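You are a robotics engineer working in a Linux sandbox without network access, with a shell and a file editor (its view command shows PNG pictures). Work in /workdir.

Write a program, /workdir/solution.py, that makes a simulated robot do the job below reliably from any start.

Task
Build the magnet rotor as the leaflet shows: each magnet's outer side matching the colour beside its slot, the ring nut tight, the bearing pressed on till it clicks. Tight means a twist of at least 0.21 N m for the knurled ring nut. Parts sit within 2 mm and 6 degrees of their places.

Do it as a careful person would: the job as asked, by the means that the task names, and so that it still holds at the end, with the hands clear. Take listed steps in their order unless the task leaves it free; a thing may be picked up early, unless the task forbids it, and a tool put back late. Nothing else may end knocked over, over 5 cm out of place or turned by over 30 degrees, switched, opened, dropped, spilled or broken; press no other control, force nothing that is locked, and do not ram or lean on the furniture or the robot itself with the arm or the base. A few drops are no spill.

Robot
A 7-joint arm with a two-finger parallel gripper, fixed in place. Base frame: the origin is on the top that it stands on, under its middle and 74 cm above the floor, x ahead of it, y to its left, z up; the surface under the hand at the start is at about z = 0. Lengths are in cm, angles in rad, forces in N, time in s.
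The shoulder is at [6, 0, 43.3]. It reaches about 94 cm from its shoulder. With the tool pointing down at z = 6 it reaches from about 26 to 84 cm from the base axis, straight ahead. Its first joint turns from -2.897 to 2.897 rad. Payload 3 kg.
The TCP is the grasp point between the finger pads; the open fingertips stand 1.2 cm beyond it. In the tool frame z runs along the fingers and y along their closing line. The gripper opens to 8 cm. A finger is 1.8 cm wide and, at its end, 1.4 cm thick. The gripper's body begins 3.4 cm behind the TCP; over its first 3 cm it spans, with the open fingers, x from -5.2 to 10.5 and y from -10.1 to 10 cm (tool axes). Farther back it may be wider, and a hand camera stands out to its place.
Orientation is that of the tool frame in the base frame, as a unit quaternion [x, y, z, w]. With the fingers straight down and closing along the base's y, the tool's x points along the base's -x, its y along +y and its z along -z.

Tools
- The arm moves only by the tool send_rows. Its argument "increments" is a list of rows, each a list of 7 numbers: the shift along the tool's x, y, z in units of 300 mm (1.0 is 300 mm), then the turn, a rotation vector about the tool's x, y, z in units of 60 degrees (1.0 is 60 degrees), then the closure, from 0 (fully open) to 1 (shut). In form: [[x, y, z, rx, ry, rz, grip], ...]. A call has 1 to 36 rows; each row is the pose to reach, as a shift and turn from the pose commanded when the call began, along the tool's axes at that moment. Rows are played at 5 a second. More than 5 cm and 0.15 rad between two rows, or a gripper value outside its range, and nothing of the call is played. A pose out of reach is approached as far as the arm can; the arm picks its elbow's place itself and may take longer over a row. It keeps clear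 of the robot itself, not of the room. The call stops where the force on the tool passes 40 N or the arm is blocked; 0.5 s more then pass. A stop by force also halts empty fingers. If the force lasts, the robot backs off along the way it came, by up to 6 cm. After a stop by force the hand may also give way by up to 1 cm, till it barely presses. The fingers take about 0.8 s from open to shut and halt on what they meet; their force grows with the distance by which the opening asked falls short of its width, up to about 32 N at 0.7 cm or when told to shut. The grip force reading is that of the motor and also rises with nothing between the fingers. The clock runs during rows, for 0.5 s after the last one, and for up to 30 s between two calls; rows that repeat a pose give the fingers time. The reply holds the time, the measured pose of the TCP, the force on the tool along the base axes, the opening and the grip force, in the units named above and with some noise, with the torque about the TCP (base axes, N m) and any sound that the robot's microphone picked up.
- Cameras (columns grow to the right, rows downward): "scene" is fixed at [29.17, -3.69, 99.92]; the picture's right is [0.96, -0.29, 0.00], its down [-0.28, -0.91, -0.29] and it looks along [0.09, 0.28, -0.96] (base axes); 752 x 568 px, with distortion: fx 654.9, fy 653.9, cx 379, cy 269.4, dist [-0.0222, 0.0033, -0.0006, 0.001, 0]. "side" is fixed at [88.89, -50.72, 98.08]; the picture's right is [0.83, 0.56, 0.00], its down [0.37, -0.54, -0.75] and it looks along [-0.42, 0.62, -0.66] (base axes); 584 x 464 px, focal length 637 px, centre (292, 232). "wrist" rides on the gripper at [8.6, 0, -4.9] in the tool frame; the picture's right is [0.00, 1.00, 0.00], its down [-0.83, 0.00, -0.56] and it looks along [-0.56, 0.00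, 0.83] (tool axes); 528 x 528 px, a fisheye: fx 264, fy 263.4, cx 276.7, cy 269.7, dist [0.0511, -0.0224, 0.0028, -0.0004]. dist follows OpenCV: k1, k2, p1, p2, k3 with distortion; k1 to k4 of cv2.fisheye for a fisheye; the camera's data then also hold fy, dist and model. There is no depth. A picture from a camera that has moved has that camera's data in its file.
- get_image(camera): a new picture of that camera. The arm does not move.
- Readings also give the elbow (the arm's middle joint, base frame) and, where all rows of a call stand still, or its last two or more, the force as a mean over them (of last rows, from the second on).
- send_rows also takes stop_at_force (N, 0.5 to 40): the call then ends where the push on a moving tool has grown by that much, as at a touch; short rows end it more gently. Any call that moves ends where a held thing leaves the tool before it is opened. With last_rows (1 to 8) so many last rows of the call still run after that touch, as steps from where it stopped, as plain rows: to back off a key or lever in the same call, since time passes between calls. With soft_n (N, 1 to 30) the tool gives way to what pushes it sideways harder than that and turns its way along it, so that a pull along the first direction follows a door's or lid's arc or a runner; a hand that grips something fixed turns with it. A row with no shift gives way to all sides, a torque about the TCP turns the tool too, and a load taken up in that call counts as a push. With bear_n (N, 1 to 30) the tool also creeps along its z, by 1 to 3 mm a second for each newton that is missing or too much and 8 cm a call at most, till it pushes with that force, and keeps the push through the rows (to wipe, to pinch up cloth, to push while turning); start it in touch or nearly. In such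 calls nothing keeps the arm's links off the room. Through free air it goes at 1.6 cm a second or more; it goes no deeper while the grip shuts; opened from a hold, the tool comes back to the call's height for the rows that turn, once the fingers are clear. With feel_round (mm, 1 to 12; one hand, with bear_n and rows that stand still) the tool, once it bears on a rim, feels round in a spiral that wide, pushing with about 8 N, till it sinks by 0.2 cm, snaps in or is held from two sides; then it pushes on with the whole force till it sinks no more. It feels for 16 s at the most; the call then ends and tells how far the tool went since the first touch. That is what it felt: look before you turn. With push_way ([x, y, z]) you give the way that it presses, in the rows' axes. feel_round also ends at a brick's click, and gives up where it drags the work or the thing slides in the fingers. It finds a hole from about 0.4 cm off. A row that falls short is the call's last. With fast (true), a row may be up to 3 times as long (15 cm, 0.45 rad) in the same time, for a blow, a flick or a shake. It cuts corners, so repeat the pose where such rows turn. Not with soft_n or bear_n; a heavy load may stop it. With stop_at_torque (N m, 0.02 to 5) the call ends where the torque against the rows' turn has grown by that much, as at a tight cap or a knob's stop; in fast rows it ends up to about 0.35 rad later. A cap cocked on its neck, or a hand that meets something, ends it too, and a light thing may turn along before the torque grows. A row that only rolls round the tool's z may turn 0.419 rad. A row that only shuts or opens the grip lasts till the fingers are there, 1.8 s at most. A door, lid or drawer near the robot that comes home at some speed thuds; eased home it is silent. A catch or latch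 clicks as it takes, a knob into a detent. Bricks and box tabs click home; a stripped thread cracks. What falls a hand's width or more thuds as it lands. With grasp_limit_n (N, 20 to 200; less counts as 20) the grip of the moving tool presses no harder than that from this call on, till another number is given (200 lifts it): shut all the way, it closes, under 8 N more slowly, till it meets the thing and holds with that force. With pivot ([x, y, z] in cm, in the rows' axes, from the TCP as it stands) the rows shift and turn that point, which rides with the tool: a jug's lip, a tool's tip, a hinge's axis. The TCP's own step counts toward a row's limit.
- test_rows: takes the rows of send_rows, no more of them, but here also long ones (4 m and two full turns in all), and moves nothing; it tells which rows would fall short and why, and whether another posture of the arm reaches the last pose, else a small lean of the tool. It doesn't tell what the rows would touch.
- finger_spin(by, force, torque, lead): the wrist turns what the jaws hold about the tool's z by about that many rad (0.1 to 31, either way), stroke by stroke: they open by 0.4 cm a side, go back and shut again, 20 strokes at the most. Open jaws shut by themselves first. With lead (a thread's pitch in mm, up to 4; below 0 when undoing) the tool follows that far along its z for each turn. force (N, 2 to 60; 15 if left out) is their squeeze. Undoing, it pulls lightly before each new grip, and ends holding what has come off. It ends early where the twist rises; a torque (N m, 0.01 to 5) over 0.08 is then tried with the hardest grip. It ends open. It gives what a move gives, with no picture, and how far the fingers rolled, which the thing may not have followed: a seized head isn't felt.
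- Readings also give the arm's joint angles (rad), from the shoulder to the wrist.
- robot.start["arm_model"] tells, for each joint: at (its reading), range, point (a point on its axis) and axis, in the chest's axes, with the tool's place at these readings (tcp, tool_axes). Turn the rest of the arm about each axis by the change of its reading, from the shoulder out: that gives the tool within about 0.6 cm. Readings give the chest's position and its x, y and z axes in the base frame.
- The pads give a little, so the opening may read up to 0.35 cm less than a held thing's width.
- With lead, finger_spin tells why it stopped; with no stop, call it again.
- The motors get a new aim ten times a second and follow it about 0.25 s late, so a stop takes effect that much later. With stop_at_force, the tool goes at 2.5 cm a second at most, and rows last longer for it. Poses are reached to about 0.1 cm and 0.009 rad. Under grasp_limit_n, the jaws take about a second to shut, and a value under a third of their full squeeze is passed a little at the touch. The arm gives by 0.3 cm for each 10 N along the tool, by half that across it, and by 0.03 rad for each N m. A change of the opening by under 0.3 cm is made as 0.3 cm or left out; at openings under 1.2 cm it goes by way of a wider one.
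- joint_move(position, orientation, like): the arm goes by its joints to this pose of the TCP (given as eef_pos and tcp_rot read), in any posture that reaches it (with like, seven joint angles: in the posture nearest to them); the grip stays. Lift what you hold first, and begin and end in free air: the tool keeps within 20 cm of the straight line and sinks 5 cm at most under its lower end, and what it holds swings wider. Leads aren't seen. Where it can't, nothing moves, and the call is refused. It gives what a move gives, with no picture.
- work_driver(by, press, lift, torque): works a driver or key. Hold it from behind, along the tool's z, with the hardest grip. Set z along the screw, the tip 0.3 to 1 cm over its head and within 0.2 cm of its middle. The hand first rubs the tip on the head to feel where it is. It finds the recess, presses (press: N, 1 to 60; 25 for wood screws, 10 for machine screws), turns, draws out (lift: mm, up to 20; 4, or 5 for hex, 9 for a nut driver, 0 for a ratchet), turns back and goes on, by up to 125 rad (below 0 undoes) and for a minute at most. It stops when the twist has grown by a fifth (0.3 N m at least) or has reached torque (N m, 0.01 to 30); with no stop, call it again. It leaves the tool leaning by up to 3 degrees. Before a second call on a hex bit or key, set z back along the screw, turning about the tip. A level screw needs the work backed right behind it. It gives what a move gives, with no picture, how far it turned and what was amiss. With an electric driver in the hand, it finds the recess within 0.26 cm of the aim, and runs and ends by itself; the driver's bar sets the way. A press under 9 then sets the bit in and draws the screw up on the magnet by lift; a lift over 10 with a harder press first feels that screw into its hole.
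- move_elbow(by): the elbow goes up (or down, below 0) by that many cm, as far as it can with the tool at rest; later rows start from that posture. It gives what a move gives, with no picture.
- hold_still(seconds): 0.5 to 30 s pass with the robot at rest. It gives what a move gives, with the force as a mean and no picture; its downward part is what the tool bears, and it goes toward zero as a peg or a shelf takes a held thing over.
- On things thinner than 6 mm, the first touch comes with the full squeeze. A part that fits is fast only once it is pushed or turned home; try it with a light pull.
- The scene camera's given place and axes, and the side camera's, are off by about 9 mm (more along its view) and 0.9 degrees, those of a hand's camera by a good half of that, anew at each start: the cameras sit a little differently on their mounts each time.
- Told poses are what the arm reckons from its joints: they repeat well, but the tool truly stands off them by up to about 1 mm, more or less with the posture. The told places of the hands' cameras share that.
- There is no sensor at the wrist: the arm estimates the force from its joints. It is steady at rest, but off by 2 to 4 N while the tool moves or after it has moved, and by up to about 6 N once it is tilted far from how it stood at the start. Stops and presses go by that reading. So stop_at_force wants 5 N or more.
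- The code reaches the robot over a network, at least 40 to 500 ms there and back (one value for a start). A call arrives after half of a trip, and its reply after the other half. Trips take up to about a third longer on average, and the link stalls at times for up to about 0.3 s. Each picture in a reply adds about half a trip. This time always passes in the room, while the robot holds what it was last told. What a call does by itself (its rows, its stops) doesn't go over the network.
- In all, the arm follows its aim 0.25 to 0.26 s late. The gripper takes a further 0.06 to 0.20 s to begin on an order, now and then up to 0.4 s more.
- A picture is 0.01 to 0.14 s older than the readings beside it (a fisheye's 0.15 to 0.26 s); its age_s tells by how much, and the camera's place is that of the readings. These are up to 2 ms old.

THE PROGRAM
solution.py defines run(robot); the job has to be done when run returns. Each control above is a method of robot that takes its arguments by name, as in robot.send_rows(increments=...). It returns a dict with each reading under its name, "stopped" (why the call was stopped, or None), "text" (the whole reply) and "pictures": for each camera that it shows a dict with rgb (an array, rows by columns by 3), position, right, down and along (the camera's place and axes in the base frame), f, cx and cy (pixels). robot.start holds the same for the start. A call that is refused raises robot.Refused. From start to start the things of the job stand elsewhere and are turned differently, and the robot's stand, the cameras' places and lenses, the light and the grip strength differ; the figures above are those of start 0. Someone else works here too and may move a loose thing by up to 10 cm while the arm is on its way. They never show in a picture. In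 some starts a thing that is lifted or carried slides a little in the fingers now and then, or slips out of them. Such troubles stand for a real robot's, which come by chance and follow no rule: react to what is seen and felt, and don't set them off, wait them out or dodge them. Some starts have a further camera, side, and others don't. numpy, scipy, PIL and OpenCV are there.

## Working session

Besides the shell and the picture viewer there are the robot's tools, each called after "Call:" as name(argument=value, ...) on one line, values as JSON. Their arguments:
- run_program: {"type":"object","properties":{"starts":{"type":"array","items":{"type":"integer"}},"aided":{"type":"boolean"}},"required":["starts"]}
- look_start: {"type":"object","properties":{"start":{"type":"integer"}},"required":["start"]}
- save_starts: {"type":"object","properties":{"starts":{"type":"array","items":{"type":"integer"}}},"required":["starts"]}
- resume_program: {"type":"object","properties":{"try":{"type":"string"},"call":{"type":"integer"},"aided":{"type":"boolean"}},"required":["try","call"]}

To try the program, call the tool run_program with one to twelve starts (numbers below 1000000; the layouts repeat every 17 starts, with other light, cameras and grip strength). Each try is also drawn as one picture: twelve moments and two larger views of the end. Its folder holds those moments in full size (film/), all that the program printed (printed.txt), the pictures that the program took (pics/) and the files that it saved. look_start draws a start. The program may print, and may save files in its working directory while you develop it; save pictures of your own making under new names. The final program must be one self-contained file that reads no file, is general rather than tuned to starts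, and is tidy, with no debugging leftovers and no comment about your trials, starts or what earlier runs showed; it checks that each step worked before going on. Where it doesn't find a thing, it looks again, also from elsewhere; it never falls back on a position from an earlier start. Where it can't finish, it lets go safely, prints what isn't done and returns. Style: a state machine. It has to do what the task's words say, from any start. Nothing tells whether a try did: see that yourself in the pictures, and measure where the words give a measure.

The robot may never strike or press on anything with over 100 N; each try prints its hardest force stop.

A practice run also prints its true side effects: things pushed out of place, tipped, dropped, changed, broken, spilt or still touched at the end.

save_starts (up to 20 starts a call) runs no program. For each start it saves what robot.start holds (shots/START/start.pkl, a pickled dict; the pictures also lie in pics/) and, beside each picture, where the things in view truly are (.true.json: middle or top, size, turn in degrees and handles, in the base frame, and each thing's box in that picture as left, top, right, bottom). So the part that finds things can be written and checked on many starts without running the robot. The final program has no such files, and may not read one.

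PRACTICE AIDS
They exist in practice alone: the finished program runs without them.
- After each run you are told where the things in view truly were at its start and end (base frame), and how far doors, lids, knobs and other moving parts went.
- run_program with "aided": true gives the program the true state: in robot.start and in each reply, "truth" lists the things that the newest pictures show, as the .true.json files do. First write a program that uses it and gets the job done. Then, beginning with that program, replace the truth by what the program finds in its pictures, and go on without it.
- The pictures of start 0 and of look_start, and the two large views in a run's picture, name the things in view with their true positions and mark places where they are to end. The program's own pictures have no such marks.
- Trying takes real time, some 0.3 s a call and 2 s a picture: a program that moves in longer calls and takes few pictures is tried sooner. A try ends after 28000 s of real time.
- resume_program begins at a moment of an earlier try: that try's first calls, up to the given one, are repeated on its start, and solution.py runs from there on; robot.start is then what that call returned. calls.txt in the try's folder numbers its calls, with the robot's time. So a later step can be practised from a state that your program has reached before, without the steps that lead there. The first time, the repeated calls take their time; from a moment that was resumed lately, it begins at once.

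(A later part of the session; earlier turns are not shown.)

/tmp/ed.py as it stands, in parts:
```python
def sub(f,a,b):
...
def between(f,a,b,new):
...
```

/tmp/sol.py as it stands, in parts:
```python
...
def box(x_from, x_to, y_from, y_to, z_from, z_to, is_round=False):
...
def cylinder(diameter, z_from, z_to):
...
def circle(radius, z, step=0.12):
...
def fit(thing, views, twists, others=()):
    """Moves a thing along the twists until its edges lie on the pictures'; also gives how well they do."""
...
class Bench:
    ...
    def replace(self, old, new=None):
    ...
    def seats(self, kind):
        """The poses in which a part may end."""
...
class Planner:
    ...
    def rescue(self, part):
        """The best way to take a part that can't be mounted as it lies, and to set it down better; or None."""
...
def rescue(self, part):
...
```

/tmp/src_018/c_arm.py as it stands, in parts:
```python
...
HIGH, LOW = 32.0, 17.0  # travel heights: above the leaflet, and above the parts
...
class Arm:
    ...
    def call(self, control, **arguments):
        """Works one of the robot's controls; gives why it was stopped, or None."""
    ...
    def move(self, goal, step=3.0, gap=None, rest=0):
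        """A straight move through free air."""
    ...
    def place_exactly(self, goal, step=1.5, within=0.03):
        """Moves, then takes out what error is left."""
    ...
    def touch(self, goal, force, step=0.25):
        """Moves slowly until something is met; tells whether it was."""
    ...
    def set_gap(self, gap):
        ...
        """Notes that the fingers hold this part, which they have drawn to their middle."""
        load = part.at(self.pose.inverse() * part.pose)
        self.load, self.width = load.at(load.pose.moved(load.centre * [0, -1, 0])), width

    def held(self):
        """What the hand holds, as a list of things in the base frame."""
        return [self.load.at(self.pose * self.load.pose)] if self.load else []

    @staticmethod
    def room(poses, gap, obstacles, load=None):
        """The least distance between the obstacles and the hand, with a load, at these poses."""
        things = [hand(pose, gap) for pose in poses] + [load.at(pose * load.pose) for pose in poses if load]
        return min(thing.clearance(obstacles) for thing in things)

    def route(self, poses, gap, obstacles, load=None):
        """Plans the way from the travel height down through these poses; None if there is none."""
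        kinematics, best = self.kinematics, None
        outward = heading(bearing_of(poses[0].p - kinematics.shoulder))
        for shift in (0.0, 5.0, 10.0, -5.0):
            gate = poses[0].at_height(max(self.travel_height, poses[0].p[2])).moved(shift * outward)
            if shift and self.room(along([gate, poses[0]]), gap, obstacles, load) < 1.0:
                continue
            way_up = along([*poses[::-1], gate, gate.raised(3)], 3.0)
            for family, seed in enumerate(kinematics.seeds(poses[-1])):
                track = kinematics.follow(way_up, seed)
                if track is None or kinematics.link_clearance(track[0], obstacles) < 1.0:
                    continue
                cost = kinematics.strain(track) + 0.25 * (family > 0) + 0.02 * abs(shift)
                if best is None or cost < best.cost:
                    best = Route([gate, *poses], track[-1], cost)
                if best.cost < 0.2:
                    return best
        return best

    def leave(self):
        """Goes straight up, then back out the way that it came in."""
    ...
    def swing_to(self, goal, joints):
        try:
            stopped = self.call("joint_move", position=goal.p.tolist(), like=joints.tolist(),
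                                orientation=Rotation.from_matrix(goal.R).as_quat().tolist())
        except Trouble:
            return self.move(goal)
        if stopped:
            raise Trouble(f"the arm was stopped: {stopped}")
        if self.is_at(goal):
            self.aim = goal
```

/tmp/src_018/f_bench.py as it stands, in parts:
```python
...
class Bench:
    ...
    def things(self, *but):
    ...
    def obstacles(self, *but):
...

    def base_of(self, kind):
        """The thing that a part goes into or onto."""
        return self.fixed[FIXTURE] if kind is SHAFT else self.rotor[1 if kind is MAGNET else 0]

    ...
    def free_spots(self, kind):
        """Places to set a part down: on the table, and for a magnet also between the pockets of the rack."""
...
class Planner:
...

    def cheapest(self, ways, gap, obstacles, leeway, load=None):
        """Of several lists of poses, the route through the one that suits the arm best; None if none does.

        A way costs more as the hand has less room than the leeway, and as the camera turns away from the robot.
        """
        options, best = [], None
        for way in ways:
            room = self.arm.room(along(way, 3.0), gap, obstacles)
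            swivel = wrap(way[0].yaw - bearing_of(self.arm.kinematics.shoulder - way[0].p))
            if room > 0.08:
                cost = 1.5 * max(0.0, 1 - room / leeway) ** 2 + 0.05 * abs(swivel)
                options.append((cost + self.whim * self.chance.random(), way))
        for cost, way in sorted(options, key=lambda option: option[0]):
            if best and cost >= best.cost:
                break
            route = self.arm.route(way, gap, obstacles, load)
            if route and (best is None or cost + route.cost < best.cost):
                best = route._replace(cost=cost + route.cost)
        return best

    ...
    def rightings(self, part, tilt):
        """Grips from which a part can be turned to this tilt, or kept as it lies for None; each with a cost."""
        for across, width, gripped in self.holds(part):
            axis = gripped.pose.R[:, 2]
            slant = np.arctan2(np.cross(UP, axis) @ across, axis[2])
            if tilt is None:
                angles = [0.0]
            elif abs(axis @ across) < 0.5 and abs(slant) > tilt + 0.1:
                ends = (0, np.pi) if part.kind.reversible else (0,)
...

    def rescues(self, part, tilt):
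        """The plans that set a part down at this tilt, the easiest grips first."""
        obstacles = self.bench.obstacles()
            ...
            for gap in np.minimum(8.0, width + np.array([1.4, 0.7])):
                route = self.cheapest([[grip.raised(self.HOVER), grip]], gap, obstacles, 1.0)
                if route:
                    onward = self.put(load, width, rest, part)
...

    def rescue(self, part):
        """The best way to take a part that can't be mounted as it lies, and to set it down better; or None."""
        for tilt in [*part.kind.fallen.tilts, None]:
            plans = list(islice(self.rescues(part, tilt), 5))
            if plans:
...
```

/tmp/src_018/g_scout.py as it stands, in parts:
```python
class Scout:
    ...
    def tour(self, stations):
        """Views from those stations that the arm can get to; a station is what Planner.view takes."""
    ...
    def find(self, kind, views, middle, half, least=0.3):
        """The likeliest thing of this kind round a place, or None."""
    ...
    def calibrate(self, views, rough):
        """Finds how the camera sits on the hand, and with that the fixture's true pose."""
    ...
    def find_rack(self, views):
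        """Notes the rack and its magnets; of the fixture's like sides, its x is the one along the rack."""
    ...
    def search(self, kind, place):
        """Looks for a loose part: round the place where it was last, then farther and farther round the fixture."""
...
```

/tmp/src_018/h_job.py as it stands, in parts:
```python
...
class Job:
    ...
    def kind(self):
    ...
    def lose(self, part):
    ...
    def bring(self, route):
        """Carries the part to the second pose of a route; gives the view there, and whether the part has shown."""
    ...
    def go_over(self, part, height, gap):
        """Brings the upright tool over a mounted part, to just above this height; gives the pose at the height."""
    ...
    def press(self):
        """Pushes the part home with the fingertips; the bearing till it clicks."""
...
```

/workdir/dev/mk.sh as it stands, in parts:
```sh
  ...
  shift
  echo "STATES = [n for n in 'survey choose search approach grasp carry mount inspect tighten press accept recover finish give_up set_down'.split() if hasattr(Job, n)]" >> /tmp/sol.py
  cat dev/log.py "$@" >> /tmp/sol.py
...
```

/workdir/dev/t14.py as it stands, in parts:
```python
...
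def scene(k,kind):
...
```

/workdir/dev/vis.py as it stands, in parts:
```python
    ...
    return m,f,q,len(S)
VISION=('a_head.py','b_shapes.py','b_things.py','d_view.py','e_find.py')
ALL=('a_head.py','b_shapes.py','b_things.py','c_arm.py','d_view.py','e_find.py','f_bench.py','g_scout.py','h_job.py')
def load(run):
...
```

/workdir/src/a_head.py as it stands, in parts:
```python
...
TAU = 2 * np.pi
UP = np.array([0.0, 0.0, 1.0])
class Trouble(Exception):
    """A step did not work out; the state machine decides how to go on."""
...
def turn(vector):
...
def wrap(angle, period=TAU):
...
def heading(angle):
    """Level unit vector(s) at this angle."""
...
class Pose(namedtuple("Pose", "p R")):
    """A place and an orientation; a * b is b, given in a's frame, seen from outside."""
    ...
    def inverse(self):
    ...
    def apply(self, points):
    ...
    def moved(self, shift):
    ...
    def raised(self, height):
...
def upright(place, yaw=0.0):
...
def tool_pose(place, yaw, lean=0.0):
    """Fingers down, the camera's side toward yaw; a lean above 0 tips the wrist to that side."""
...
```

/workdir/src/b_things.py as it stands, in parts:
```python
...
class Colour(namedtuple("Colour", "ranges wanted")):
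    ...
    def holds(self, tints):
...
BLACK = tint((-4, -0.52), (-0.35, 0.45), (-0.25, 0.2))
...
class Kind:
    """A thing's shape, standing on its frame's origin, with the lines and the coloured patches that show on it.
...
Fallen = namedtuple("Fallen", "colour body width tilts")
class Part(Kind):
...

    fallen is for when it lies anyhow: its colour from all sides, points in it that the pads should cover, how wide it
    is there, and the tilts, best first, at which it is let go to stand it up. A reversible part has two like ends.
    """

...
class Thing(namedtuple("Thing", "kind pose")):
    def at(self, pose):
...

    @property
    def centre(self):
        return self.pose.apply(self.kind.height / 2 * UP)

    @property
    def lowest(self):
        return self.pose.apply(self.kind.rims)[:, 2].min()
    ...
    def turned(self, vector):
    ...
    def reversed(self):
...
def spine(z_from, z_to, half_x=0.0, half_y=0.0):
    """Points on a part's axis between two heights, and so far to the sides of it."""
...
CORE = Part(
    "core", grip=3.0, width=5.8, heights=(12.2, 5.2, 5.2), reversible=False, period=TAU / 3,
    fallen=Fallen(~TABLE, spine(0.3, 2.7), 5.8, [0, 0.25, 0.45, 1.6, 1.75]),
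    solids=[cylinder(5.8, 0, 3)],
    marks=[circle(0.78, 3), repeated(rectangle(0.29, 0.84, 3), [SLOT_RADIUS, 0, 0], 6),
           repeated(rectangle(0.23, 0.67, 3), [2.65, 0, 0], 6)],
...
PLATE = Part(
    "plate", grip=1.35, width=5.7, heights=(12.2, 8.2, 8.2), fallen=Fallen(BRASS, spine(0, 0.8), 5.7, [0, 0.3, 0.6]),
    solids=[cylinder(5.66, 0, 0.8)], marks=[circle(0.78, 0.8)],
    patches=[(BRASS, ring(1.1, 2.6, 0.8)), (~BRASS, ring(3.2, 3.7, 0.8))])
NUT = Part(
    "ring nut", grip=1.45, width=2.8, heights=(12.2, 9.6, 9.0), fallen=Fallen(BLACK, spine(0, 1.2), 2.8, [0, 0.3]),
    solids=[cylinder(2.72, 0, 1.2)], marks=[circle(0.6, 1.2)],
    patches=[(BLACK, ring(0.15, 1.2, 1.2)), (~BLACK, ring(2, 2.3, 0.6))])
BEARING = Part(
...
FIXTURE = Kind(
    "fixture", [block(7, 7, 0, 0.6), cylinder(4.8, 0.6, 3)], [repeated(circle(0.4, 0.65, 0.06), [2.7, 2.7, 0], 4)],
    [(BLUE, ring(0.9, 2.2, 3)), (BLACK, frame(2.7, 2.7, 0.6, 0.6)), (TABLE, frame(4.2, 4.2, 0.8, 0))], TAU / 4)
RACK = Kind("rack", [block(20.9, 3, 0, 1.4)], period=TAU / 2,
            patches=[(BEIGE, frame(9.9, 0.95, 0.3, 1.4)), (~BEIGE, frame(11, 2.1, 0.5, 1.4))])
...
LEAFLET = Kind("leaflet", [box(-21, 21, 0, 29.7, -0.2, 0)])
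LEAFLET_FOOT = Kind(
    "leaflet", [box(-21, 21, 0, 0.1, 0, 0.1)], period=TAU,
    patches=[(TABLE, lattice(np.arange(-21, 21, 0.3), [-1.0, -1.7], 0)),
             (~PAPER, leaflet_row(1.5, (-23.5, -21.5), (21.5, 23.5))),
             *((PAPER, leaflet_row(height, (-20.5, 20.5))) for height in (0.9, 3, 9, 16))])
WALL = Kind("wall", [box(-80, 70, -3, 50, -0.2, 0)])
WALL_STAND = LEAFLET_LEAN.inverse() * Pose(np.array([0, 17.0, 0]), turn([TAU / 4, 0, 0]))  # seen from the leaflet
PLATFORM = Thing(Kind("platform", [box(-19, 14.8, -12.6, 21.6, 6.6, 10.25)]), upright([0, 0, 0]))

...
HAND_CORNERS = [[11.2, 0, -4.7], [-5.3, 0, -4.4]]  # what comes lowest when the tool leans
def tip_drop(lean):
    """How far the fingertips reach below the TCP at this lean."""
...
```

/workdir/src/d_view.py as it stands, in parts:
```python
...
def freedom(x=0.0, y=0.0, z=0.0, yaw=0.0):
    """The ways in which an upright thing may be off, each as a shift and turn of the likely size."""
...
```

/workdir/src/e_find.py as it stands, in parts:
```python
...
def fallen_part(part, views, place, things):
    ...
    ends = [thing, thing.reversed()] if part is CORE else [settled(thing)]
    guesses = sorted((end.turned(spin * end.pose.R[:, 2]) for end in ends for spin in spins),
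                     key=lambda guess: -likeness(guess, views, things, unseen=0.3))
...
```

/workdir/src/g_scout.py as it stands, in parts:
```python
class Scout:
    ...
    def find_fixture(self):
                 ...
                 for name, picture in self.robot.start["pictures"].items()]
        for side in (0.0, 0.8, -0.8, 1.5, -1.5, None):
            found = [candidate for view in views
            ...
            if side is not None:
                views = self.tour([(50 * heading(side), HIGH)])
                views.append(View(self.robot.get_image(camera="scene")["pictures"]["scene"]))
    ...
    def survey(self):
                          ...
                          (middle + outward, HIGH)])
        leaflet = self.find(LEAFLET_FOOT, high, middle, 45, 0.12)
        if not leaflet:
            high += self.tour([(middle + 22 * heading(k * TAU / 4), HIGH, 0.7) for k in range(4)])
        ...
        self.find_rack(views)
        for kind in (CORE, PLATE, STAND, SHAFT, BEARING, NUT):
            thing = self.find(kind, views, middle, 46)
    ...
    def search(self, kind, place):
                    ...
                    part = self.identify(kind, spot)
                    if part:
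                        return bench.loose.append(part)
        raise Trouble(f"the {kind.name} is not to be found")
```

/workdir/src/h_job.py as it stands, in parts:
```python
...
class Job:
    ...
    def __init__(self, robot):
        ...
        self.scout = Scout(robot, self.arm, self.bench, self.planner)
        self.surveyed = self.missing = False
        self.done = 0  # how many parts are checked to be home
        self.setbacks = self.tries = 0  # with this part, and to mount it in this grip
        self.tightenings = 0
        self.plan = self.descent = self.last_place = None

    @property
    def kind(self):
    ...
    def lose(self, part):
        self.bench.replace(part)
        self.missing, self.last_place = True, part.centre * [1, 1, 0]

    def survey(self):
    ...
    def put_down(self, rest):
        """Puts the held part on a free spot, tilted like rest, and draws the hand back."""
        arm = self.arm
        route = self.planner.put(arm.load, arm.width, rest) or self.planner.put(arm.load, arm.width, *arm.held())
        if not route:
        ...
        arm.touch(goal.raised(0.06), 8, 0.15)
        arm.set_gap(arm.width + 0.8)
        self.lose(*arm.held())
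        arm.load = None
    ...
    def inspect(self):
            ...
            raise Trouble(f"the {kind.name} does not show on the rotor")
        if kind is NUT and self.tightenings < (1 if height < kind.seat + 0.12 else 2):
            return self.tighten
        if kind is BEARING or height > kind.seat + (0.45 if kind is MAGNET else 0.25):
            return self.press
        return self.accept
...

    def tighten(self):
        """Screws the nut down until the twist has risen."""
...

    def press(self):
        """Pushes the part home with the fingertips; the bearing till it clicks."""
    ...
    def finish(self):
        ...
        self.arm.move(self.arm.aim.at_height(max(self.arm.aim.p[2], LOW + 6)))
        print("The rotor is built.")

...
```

View /workdir/pics/a.png

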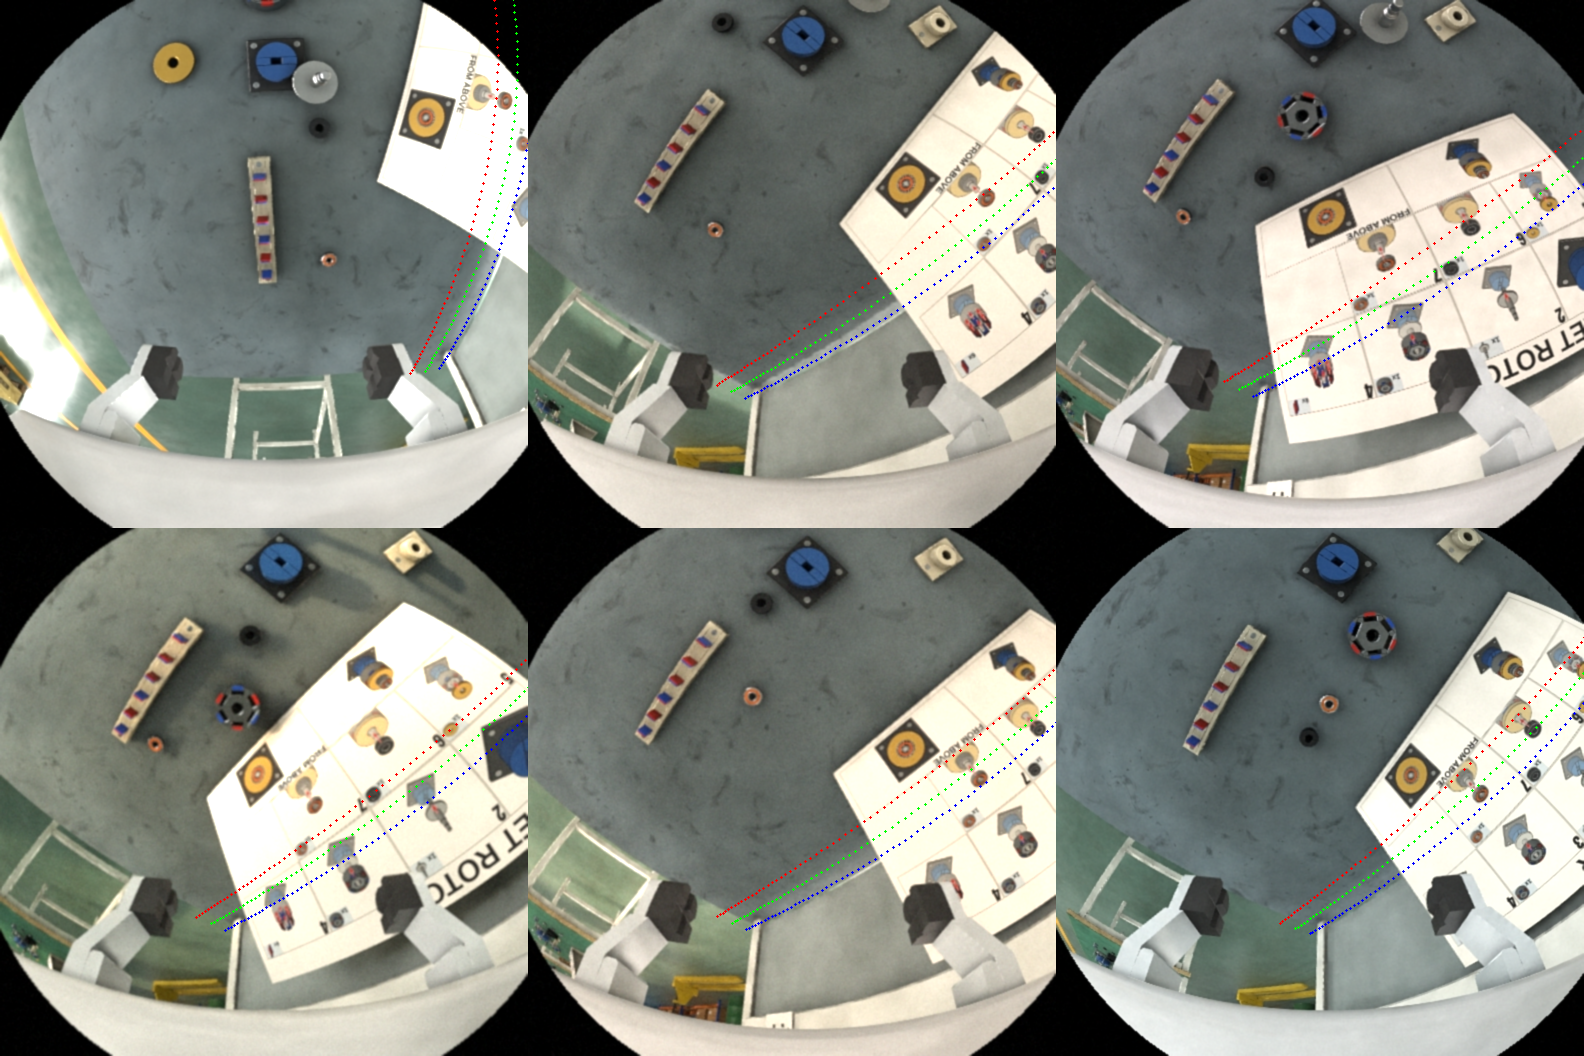

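```bash
cd /workdir; cat > /tmp/e3.py <<'E'
exec(open('/tmp/ed.py').read())
between('b_things.py','WALL = Kind(','PLATFORM = Thing(','''WALL = Kind("wall", [box(-75, 75, -3, 55, -0.2, 0)])
''')
sub('b_things.py','''    "ring nut", grip=1.45, width=2.8, heights=(12.2, 9.6, 9.0), fallen=Fallen(BLACK, spine(0, 1.2), 2.8, [0, 0.3]),
    solids=[cylinder(2.72, 0, 1.2)], marks=[circle(0.6, 1.2)],
''','''    "ring nut", grip=1.45, width=2.8, heights=(12.2, 9.6, 9.0), reversible=False,
    fallen=Fallen(BLACK, spine(0, 1.2), 2.8, [0, 0.3, 0.6, 0.8, 1.57]),
    solids=[cylinder(2.72, 0, 1.2)], marks=[circle(0.6, 0), circle(0.6, 1.2)],
''')
sub('b_things.py','''    @property
    def lowest(self):''','''    @property
    def axis(self):
        return self.pose.R[:, 2]

    @property
    def lowest(self):''')
sub('b_things.py','A reversible part has two like ends.','A reversible part fits either way up.')
sub('c_arm.py','            return self.move(goal)\n','            return self.move(goal, step=1.5)\n')
# scout
sub('g_scout.py','''        for side in (0.0, 0.8, -0.8, 1.5, -1.5, None):''','''        for side in (0.0, 0.8, -0.8, 1.4, -1.4, None):''')
sub('g_scout.py','self.tour([(50 * heading(side), HIGH)])','self.tour([(40 * heading(side), HIGH + 8)])')
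between('g_scout.py','        leaflet = self.find(LEAFLET_FOOT, high, middle, 45, 0.12)\n        if not','        for kind in (CORE, PLATE','''        leaflet = self.find(LEAFLET_FOOT, high, middle, 45, 0.2)
        if not leaflet:
            high += self.tour([(middle + 18 * heading(k * TAU / 4), HIGH, 0.7) for k in range(4)])
            leaflet = self.find(LEAFLET_FOOT, high, middle, 45, 0.08)
        if not leaflet:
            raise Trouble("the leaflet is not to be seen")
        bench.fixed[LEAFLET], arm.travel_height = leaflet, LOW
        views = high + self.tour([(middle, LOW, *side) for side in ((2.1, 4), (0.7, -6), (-0.7, 4), (-2.1, -6))])
        bench.fixed[FIXTURE] = self.calibrate(views, rough)
        bench.fixed[LEAFLET] = fit(leaflet, high, freedom(0.4, 0.4, yaw=0.02), bench.things(leaflet))[0]
        self.find_rack(views)
        bench.fixed[WALL] = bench.wall()
''')
sub('f_bench.py','''    def base_of(self, kind):''','''    def wall(self):
        """Where the bench's back panel may begin: it runs along the rack, and behind the leaflet."""
        leaflet = self.fixed[LEAFLET].pose
        line_up = upright(leaflet.p, leaflet.yaw + wrap(self.fixed[RACK].pose.yaw - leaflet.yaw, RACK.period))
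        depth = (line_up.inverse() * leaflet).apply(LEAFLET.rims)[:, 1].max()
        return Thing(WALL, line_up * Pose(np.array([0, depth + 2, 0]), turn([TAU / 4, 0, 0])))

    def base_of(self, kind):''')
# release with a fall
between('f_bench.py','    @staticmethod\n    def release(','    @staticmethod\n    def holds(','''    @staticmethod
    def lift(pose, ground=0.0):
        """How much higher the tool has to be to keep the hand off the table, and the fingertips off the ground."""
        tips = pose.p[2] - tip_drop(np.arccos(-pose.R[2, 2].clip(-1, 1)))
        return max(0.3 - pose.apply(HAND_CORNERS)[:, 2].min(), ground + 0.05 - tips, 0.0)

    def release(self, load, rest, spot, fall=0.0):
        """The tool's pose that has a held part on a spot, turned like rest; None where it would fall too far."""
        pose = rest.pose.moved(spot - [*rest.centre[:2], rest.lowest]) * load.pose.inverse()
        lift = self.lift(pose, spot[2])
        return pose.raised(lift) if lift <= fall else None

    def put(self, load, width, rest, *but, fall=0.0):
        """The route that sets a held part down on a free spot, tilted like rest."""
        poses = [self.release(load, rest.turned(k * TAU / 12 * UP), spot, fall)
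                 for spot, k in product(self.bench.free_spots(load.kind), range(12))]
        ways = [[pose.raised(self.HOVER), pose] for pose in poses if pose]
        return self.cheapest(ways, width + 0.8, self.bench.obstacles(*but), 2.0, load)

''')
sub('f_bench.py','def cheapest(self, ways, gap, obstacles, leeway, load=None):','def cheapest(self, ways, gap, obstacles, leeway, load=None, least=0.08):')
sub('f_bench.py','            if room > 0.08:','            if room > least:')
sub('f_bench.py','''    def rescues(self, part, tilt):
        """The plans that set a part down at this tilt, the easiest grips first."""''','''    def rescues(self, part, tilt, room):
        """The plans that leave the hand this much room and set a part down at this tilt, the easiest grips first."""''')
sub('f_bench.py','[[grip.raised(self.HOVER), grip]], gap, obstacles, 1.0)\n                if route:','[[grip.raised(self.HOVER), grip]], gap, obstacles, 1.0, least=room)\n                if route:')
sub('f_bench.py','''        for tilt in [*part.kind.fallen.tilts, None]:
            plans = list(islice(self.rescues(part, tilt), 5))''','''        for room, tilt in product((0.25, 0.08), [*part.kind.fallen.tilts, None]):
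            plans = list(islice(self.rescues(part, tilt, room), 5))''')
sub('f_bench.py','            axis = gripped.pose.R[:, 2]\n','            axis = gripped.axis\n')
sub('e_find.py','end.turned(spin * end.pose.R[:, 2])','end.turned(spin * end.axis)')
# search: keep the nut's way up
sub('g_scout.py','''                    if part:
                        return bench.loose.append(part)
        raise Trouble(f"the {kind.name} is not to be found")''','''                    if part:
                        return part
        return None''')
sub('h_job.py','''        self.missing = False
        self.scout.search(self.kind, self.last_place)
        return self.choose
''','''        """Looks for the part. The nut's faces look alike, so it is taken to lie the way up that it did last."""
        self.missing = False
        part = self.scout.search(self.kind, self.last_place)
        if not part:
            self.setbacks += 3
            raise Trouble(f"the {self.kind.name} is not to be found")
        if part.kind is NUT and part.axis @ (self.last_axis + UP / 2) < 0:
            part = part.reversed()
        self.bench.loose.append(part)
        return self.choose
''')
sub('h_job.py','''        self.missing, self.last_place = True, part.centre * [1, 1, 0]
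''','''        self.missing, self.last_place, self.last_axis = True, part.centre * [1, 1, 0], part.axis
''')
sub('h_job.py','''        self.surveyed = self.missing = False
''','''        self.surveyed = self.missing = self.threaded = False
''')
sub('h_job.py','''        self.tightenings = 0
        self.plan = self.descent = self.last_place = None
''','''        self.tightenings = 0
        self.plan = self.descent = None
        self.last_place, self.last_axis = None, UP  # of a part that is missing
''')
between('h_job.py','        route = self.planner.put(arm.load, arm.width, rest) or','        arm.set_gap(arm.width + 0.8)\n        self.lose(*arm.held())','''        hanging = arm.load.at(tool_pose([0, 0, 0], 0) * arm.load.pose)
        route = (planner.put(arm.load, arm.width, rest, fall=0.2) or planner.put(arm.load, arm.width, *arm.held())
                 or planner.put(arm.load, arm.width, hanging, fall=3.0))
        if not route:
            raise Trouble(f"there is no place to set the {self.kind.name} down")
        target = route.way[-1] * arm.load.pose
        self.bring(route)
        goal = target * arm.load.pose.inverse()
        goal = goal.raised(planner.lift(goal))
        while arm.room([goal], arm.width, self.bench.obstacles()) < 0 and goal.p[2] < route.way[-1].p[2] + 2:
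            goal = goal.raised(0.1)
        arm.place_exactly(goal.raised(1.5), within=0.05)
        arm.touch(goal.raised(0.06), 8, 0.15)
''')
sub('h_job.py','''draws the hand back."""
        arm = self.arm
        hanging''','''draws the hand back."""
        arm, planner = self.arm, self.planner
        hanging''')
sub('h_job.py','''        if kind is NUT and self.tightenings < (1 if height < kind.seat + 0.12 else 2):
            return self.tighten
''','''        if kind is NUT and self.tightenings < (1 if height < kind.seat + 0.12 else 2):
            self.threaded |= height > kind.seat + 0.12
            return self.tighten if self.threaded else self.try_thread
''')
between('h_job.py','    def tighten(self):','    def press(self):','''    def spin(self, twists):
        """Turns the nut, asking for each of these twists in turn; tells whether the twist has risen to one."""
        arm = self.arm
        grip = self.go_over(self.bench.rotor[-1], NUT.rest + NUT.grip, NUT.width + 1.4)
        arm.place_exactly(grip.raised(2.0))
        if arm.touch(grip, 8) and arm.pose.p[2] > grip.p[2] + 0.25:
            raise Trouble("the fingers met something at the ring nut")
        for twist in twists:
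            stopped = arm.call("finger_spin", by=25, force=15, torque=twist, lead=1.0) or ""
            arm.gap_asked = max(arm.gap, NUT.width + 1.0)
            slipped_at = re.search(r"at about (\\d+\\.\\d+) N m", stopped)
            if "rose to the torque" in stopped or (slipped_at and float(slipped_at[1]) > self.TWISTS[-1]):
                return True
            if not arm.gap > NUT.width + 0.5:
                arm.set_gap(arm.gap_asked)
            arm.place_exactly(tool_pose(grip.raised(-0.3).p, arm.aim.yaw), within=0.05)
        return False

    def try_thread(self):
        """A nut that is down before it was turned, and then spins freely, is upside down and has to come off."""
        self.threaded = self.spin(self.TWISTS[-1:] * 3)
        if not self.threaded:
            self.bench.loose.append(self.bench.rotor.pop().reversed())
            raise Trouble("the ring nut's thread does not take")
        return self.tighten

    def tighten(self):
        """Screws the nut down until the twist has risen."""
        if not self.spin(self.TWISTS):
            self.slips += 1
            if self.slips < 3:
                raise Trouble("the ring nut did not come tight")
            self.doubts.add("the pads slip on the ring nut before it is felt to be tight")
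        self.tightenings += 1
        return self.inspect

''')
sub('h_job.py','''        self.tightenings = 0
''','''        self.tightenings = self.slips = 0  # how often the nut has come tight, and how often it has not
        self.doubts = set()
''')
sub('h_job.py','''        print("The rotor is built.")''','''        print("Not sure to be done: " + "; ".join(self.doubts) if self.doubts else "The rotor is built.")''')
sub('h_job.py','            if not arm.gap > NUT.width + 0.5:','            if arm.gap < NUT.width + 0.5:')
E
python /tmp/e3.py; sed -i 's/give_up set_down/give_up set_down try_thread/' dev/mk.sh; dev/mk.sh dev; cat dev/fake.py dev/t14.py
```

```text
2005 solution.py
exec(open('/workdir/dev/vis.py').read()); build(*ALL); np.set_printoptions(precision=2,suppress=True,linewidth=220)
class Fake:
    class Refused(Exception): pass
    def __init__(s,k):
        s.start=pickle.load(open(f'/workdir/shots/{k}/start.pkl','rb')); s.K=Kinematics(s.start); s.q=np.array(s.start['joint angles']); s.gap=8.0
        s.pose=Pose(np.array(s.start['eef_pos']),Rotation.from_quat(s.start['tcp_rot']).as_matrix()); T={}
        for f in glob.glob(f'/workdir/shots/{k}/pics/*.true.json'):
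            j=json.load(open(f)); j=j if isinstance(j,list) else j['things']
            for t in j: T[(t['name'],tuple(np.round(t['centre'][:2])))]=t
        s.things=true_things(dict(truth=list(T.values())))
    def reply(s): return {'eef_pos':s.pose.p,'tcp_rot':Rotation.from_matrix(s.pose.R).as_quat(),'joint angles':s.q,'finger_gap':s.gap,'stopped':None}
    def send_rows(s,increments,**k):
        p0=s.pose
        for r in np.array(increments):
            p=p0*Pose(r[:3]*30,turn(r[3:6]*TAU/6)); q=s.K.solve(p,s.q)
            if q is None: break
            s.q,s.pose,s.gap=q,p,8*(1-r[6])
        return s.reply()
    def joint_move(s,position,orientation,like):
        s.pose=Pose(np.array(position),Rotation.from_quat(orientation).as_matrix()); s.q=np.array(like); return s.reply()
def setup(k):
    r=Fake(k); a=Arm(r); a.travel_height=LOW; b=Bench(); p=Planner(a,b)
    for t in r.things.values():
        if isinstance(t.kind,Part): b.loose.append(t)
        else: b.fixed[t.kind]=t
    return r,a,b,p
exec(open('/workdir/dev/fake.py').read())
def scene(k,kind):
    r,a,b,p=setup(k); n=max(i for i,o in enumerate(ORDER) if o is kind)
    for o in ORDER[:n]:
        if o is MAGNET and len(b.rotor)==2: b.slots=list(range(6))
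        c=[t for t in b.loose if t.kind is o]
        if c: b.replace(c[0])
        b.rotor.append(Thing(o,b.seats(o)[0]))
        if o is MAGNET: b.slots.pop(0)
    part=next((t for t in b.loose if t.kind is kind),None)
    if part: b.replace(part)
    F=b.fixed[FIXTURE].pose.p; g=grid(F,30,2.5).reshape(-1,3); ob=b.obstacles()
    b.bare=[s for s in g if np.linalg.norm(ob[:,:2]-s[:2],axis=1).min()>4.5]
    return a,b,p,part
def lying(kind,how,place,yaw,floor=0):
    t=Thing(kind,upright([0,0,0])).turned(how).turned(yaw*UP)
    return t.at(t.pose.moved(np.r_[place[:2],floor]-[*t.centre[:2],t.lowest]))
CASES={'flat':(MAGNET,[0,TAU/4,0]),'flatrack':(MAGNET,[0,TAU/4,0]),'edge':(MAGNET,[TAU/4,0,0]),'core':(CORE,[np.pi,0,0]),'corerim':(CORE,[TAU/4,0,0]),'shaft':(SHAFT,[1.87,0,0]),'shaft59':(SHAFT,[1.03,0,0]),'nut':(NUT,[TAU/4,0,0]),'plate':(PLATE,[0.25,0,0])}
if __name__=='__main__':
  rng=np.random.default_rng(1)
  for name in sys.argv[1].split(','):
    kind,how=CASES[name]
    for k in map(int,sys.argv[2:]):
        a,b,p,part=scene(k,kind)
        if part is None: continue
        while True:
            R=b.fixed[RACK].pose
            t=lying(kind,how,R.apply([rng.uniform(-8,8),rng.uniform(-.5,.5),0]),rng.uniform(0,TAU),1.4) if name=='flatrack' else lying(kind,how,part.pose.p+rng.uniform(-7,7,3),rng.uniform(0,TAU))
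            if name=='flatrack' or t.clearance(b.obstacles())>0.2: break
        b.loose.append(t); t0=time.time(); pl=p.rescue(t); dt=time.time()-t0
        if not pl: print(name,k,'NONE',t.centre,f'{dt:.1f}s'); continue
        g=pl.route.way[-1]; rt=p.put(pl.load,pl.width,pl.rest,t); e=rt.way[-1]; ln=lambda q:np.arcsin(np.clip(-q.R[2,0],-1,1))
        print(name,k,f'r {np.linalg.norm(t.centre):.0f} cost {pl.cost:.2f} w {pl.width} gap {pl.gap:.1f} lean {ln(g):.2f}->{ln(e):.2f} z {g.p[2]:.2f}->{e.p[2]:.2f} tilt {np.arccos(pl.rest.pose.R[2,2].clip(-1,1)):.2f} floor {pl.load.at(e*pl.load.pose).lowest:.1f} rc {pl.route.cost:.1f} {rt.cost:.1f} {dt:.1f}s',flush=True)
```

```bash
cd /workdir; sed -i 's/if self.slips < 3:/if self.slips < 2:/' src/h_job.py; sed -i 's/^    return r,a,b,p$/    if LEAFLET in b.fixed: b.fixed[WALL]=b.wall()\n    return r,a,b,p/' dev/fake.py; cat > dev/t19.py <<'E'
exec(open('/workdir/dev/t14.py').read().split("if __name__")[0])
ln=lambda q:np.arcsin(np.clip(-q.R[2,0],-1,1))
def show(k,name,p,t):
    t0=time.time(); pl=p.rescue(t); dt=time.time()-t0
    if not pl: print(name,k,'NONE',t.centre,f'{dt:.1f}s'); return
    g=pl.route.way[-1]; rt=p.put(pl.load,pl.width,pl.rest,t); e=rt.way[-1]
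    print(name,k,f'r {np.linalg.norm(t.centre):.0f} cost {pl.cost:.2f} gap {pl.gap:.1f} lean {ln(g):.2f}->{ln(e):.2f} z {g.p[2]:.2f}->{e.p[2]:.2f} load {pl.load.centre} tilt {np.arccos(pl.rest.pose.R[2,2].clip(-1,1)):.2f} rc {pl.route.cost:.1f} {rt.cost:.1f} {dt:.1f}s',flush=True)
    return pl.load.at(e*pl.load.pose)
for k in map(int,sys.argv[1:]):
    a,b,p,part=scene(k,NUT)
    t=Thing(NUT,b.seats(NUT)[0]).reversed(); b.loose.append(t); u=show(k,'off',p,t); b.replace(t)
    if u: b.loose.append(u); show(k,' edge',p,u)
E
(python dev/t19.py 0 1 2 3 4 5 6 7 8 > /tmp/o1 2>&1 &  python dev/t19.py 9 10 11 12 13 14 15 16 > /tmp/o2 2>&1; wait); cat /tmp/o1 /tmp/o2
```

```text
off 0 r 50 cost 2.31 gap 4.2 lean 0.72->-0.85 z 10.60->2.11 load [0.09 0.   1.24] tilt 1.57 rc 1.3 0.0 5.3s
 edge 0 r 55 cost 0.79 gap 4.2 lean 0.50->-0.77 z 1.78->1.58 load [-0.24  0.    0.61] tilt 0.30 rc 0.3 0.0 2.6s
off 1 r 44 cost 2.37 gap 4.2 lean 0.72->-0.85 z 10.60->2.10 load [0.09 0.   1.24] tilt 1.57 rc 1.4 0.0 5.4s
 edge 1 r 55 cost 0.77 gap 4.2 lean 0.50->-0.77 z 1.78->1.58 load [-0.23  0.    0.62] tilt 0.30 rc 0.3 0.0 3.4s
off 2 r 53 cost 2.31 gap 4.2 lean 0.72->-0.85 z 10.60->2.11 load [0.09 0.   1.24] tilt 1.57 rc 1.3 0.0 4.4s
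 edge 2 r 55 cost 0.79 gap 4.2 lean 0.50->-0.77 z 1.78->1.58 load [-0.24  0.    0.61] tilt 0.30 rc 0.4 0.0 2.9s
off 3 r 56 cost 2.29 gap 4.2 lean 0.72->-0.85 z 10.60->2.11 load [0.09 0.   1.24] tilt 1.57 rc 1.3 0.0 4.8s
 edge 3 r 55 cost 0.79 gap 4.2 lean 0.50->-0.77 z 1.78->1.58 load [-0.24 -0.    0.61] tilt 0.30 rc 0.4 0.0 2.7s
off 4 r 53 cost 2.31 gap 4.2 lean 0.72->-0.85 z 10.60->2.11 load [0.09 0.   1.24] tilt 1.57 rc 1.3 0.0 5.3s
 edge 4 r 60 cost 0.79 gap 4.2 lean 0.50->-0.77 z 1.78->1.58 load [-0.24 -0.    0.61] tilt 0.30 rc 0.4 0.0 3.5s
off 5 r 53 cost 2.30 gap 4.2 lean 0.72->-0.85 z 10.60->2.11 load [ 0.09 -0.    1.24] tilt 1.57 rc 1.3 0.0 4.2s
 edge 5 r 61 cost 0.78 gap 4.2 lean 0.50->-0.77 z 1.78->1.58 load [-0.24  0.    0.61] tilt 0.30 rc 0.3 0.0 2.8s
off 6 r 53 cost 2.31 gap 4.2 lean 0.72->-0.85 z 10.60->2.11 load [0.09 0.   1.24] tilt 1.57 rc 1.3 0.0 4.5s
 edge 6 r 60 cost 0.79 gap 4.2 lean 0.50->-0.77 z 1.78->1.58 load [-0.24 -0.    0.61] tilt 0.30 rc 0.4 0.0 3.0s
off 7 r 43 cost 2.30 gap 4.2 lean 0.72->-0.85 z 10.60->2.11 load [0.09 0.   1.24] tilt 1.57 rc 1.3 0.0 4.6s
 edge 7 r 55 cost 0.79 gap 4.2 lean 0.50->-0.77 z 1.78->1.58 load [-0.24  0.    0.61] tilt 0.30 rc 0.3 0.0 2.1s
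off 8 r 48 cost 2.38 gap 4.2 lean 0.72->-0.85 z 10.60->2.11 load [ 0.09 -0.    1.24] tilt 1.57 rc 1.4 0.0 5.2s
 edge 8 r 50 cost 0.80 gap 4.2 lean 0.50->-0.77 z 1.78->1.58 load [-0.24  0.    0.61] tilt 0.30 rc 0.4 0.0 2.4s
off 9 r 53 cost 2.31 gap 4.2 lean 0.72->-0.85 z 10.60->2.11 load [0.09 0.   1.24] tilt 1.57 rc 1.3 0.0 4.5s
 edge 9 r 60 cost 0.79 gap 4.2 lean 0.50->-0.77 z 1.78->1.58 load [-0.24 -0.    0.61] tilt 0.30 rc 0.4 0.0 2.9s
off 10 r 53 cost 2.30 gap 4.2 lean 0.72->-0.85 z 10.60->2.11 load [ 0.09 -0.    1.24] tilt 1.57 rc 1.3 0.0 4.2s
 edge 10 r 61 cost 0.78 gap 4.2 lean 0.50->-0.77 z 1.78->1.58 load [-0.24  0.    0.61] tilt 0.30 rc 0.3 0.0 2.8s
off 11 r 51 cost 2.31 gap 4.2 lean 0.72->-0.85 z 10.60->2.10 load [ 0.09 -0.    1.24] tilt 1.57 rc 1.3 0.0 5.0s
 edge 11 r 55 cost 0.77 gap 4.2 lean 0.50->-0.77 z 1.78->1.58 load [-0.23  0.    0.62] tilt 0.30 rc 0.3 0.0 2.5s
off 12 r 53 cost 2.30 gap 4.2 lean 0.72->-0.85 z 10.60->2.11 load [ 0.09 -0.    1.24] tilt 1.57 rc 1.3 0.0 5.6s
 edge 12 r 54 cost 0.80 gap 4.2 lean 0.50->-0.77 z 1.78->1.58 load [-0.24  0.    0.61] tilt 0.30 rc 0.4 0.0 3.7s
off 13 r 53 cost 2.31 gap 4.2 lean 0.72->-0.85 z 10.60->2.11 load [0.09 0.   1.24] tilt 1.57 rc 1.3 0.0 5.3s
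 edge 13 r 49 cost 0.81 gap 4.2 lean 0.44->-0.83 z 1.97->1.63 load [-0.2   0.    0.76] tilt 0.30 rc 0.4 0.0 2.7s
off 14 r 53 cost 2.31 gap 4.2 lean 0.72->-0.85 z 10.60->2.11 load [0.09 0.   1.24] tilt 1.57 rc 1.3 0.0 4.4s
 edge 14 r 55 cost 0.79 gap 4.2 lean 0.50->-0.77 z 1.78->1.58 load [-0.24  0.    0.61] tilt 0.30 rc 0.4 0.0 2.9s
off 15 r 56 cost 2.35 gap 4.2 lean 0.72->-0.85 z 10.60->2.11 load [ 0.09 -0.    1.24] tilt 1.57 rc 1.4 0.0 5.3s
 edge 15 r 54 cost 0.79 gap 4.2 lean 0.50->-0.77 z 1.78->1.58 load [-0.24  0.    0.61] tilt 0.30 rc 0.3 0.0 2.7s
off 16 r 44 cost 2.31 gap 4.2 lean 0.72->-0.85 z 10.60->2.11 load [0.09 0.   1.24] tilt 1.57 rc 1.3 0.0 4.5s
 edge 16 r 54 cost 0.79 gap 4.2 lean 0.50->-0.77 z 1.78->1.58 load [-0.24  0.    0.61] tilt 0.30 rc 0.3 0.0 2.7s
```

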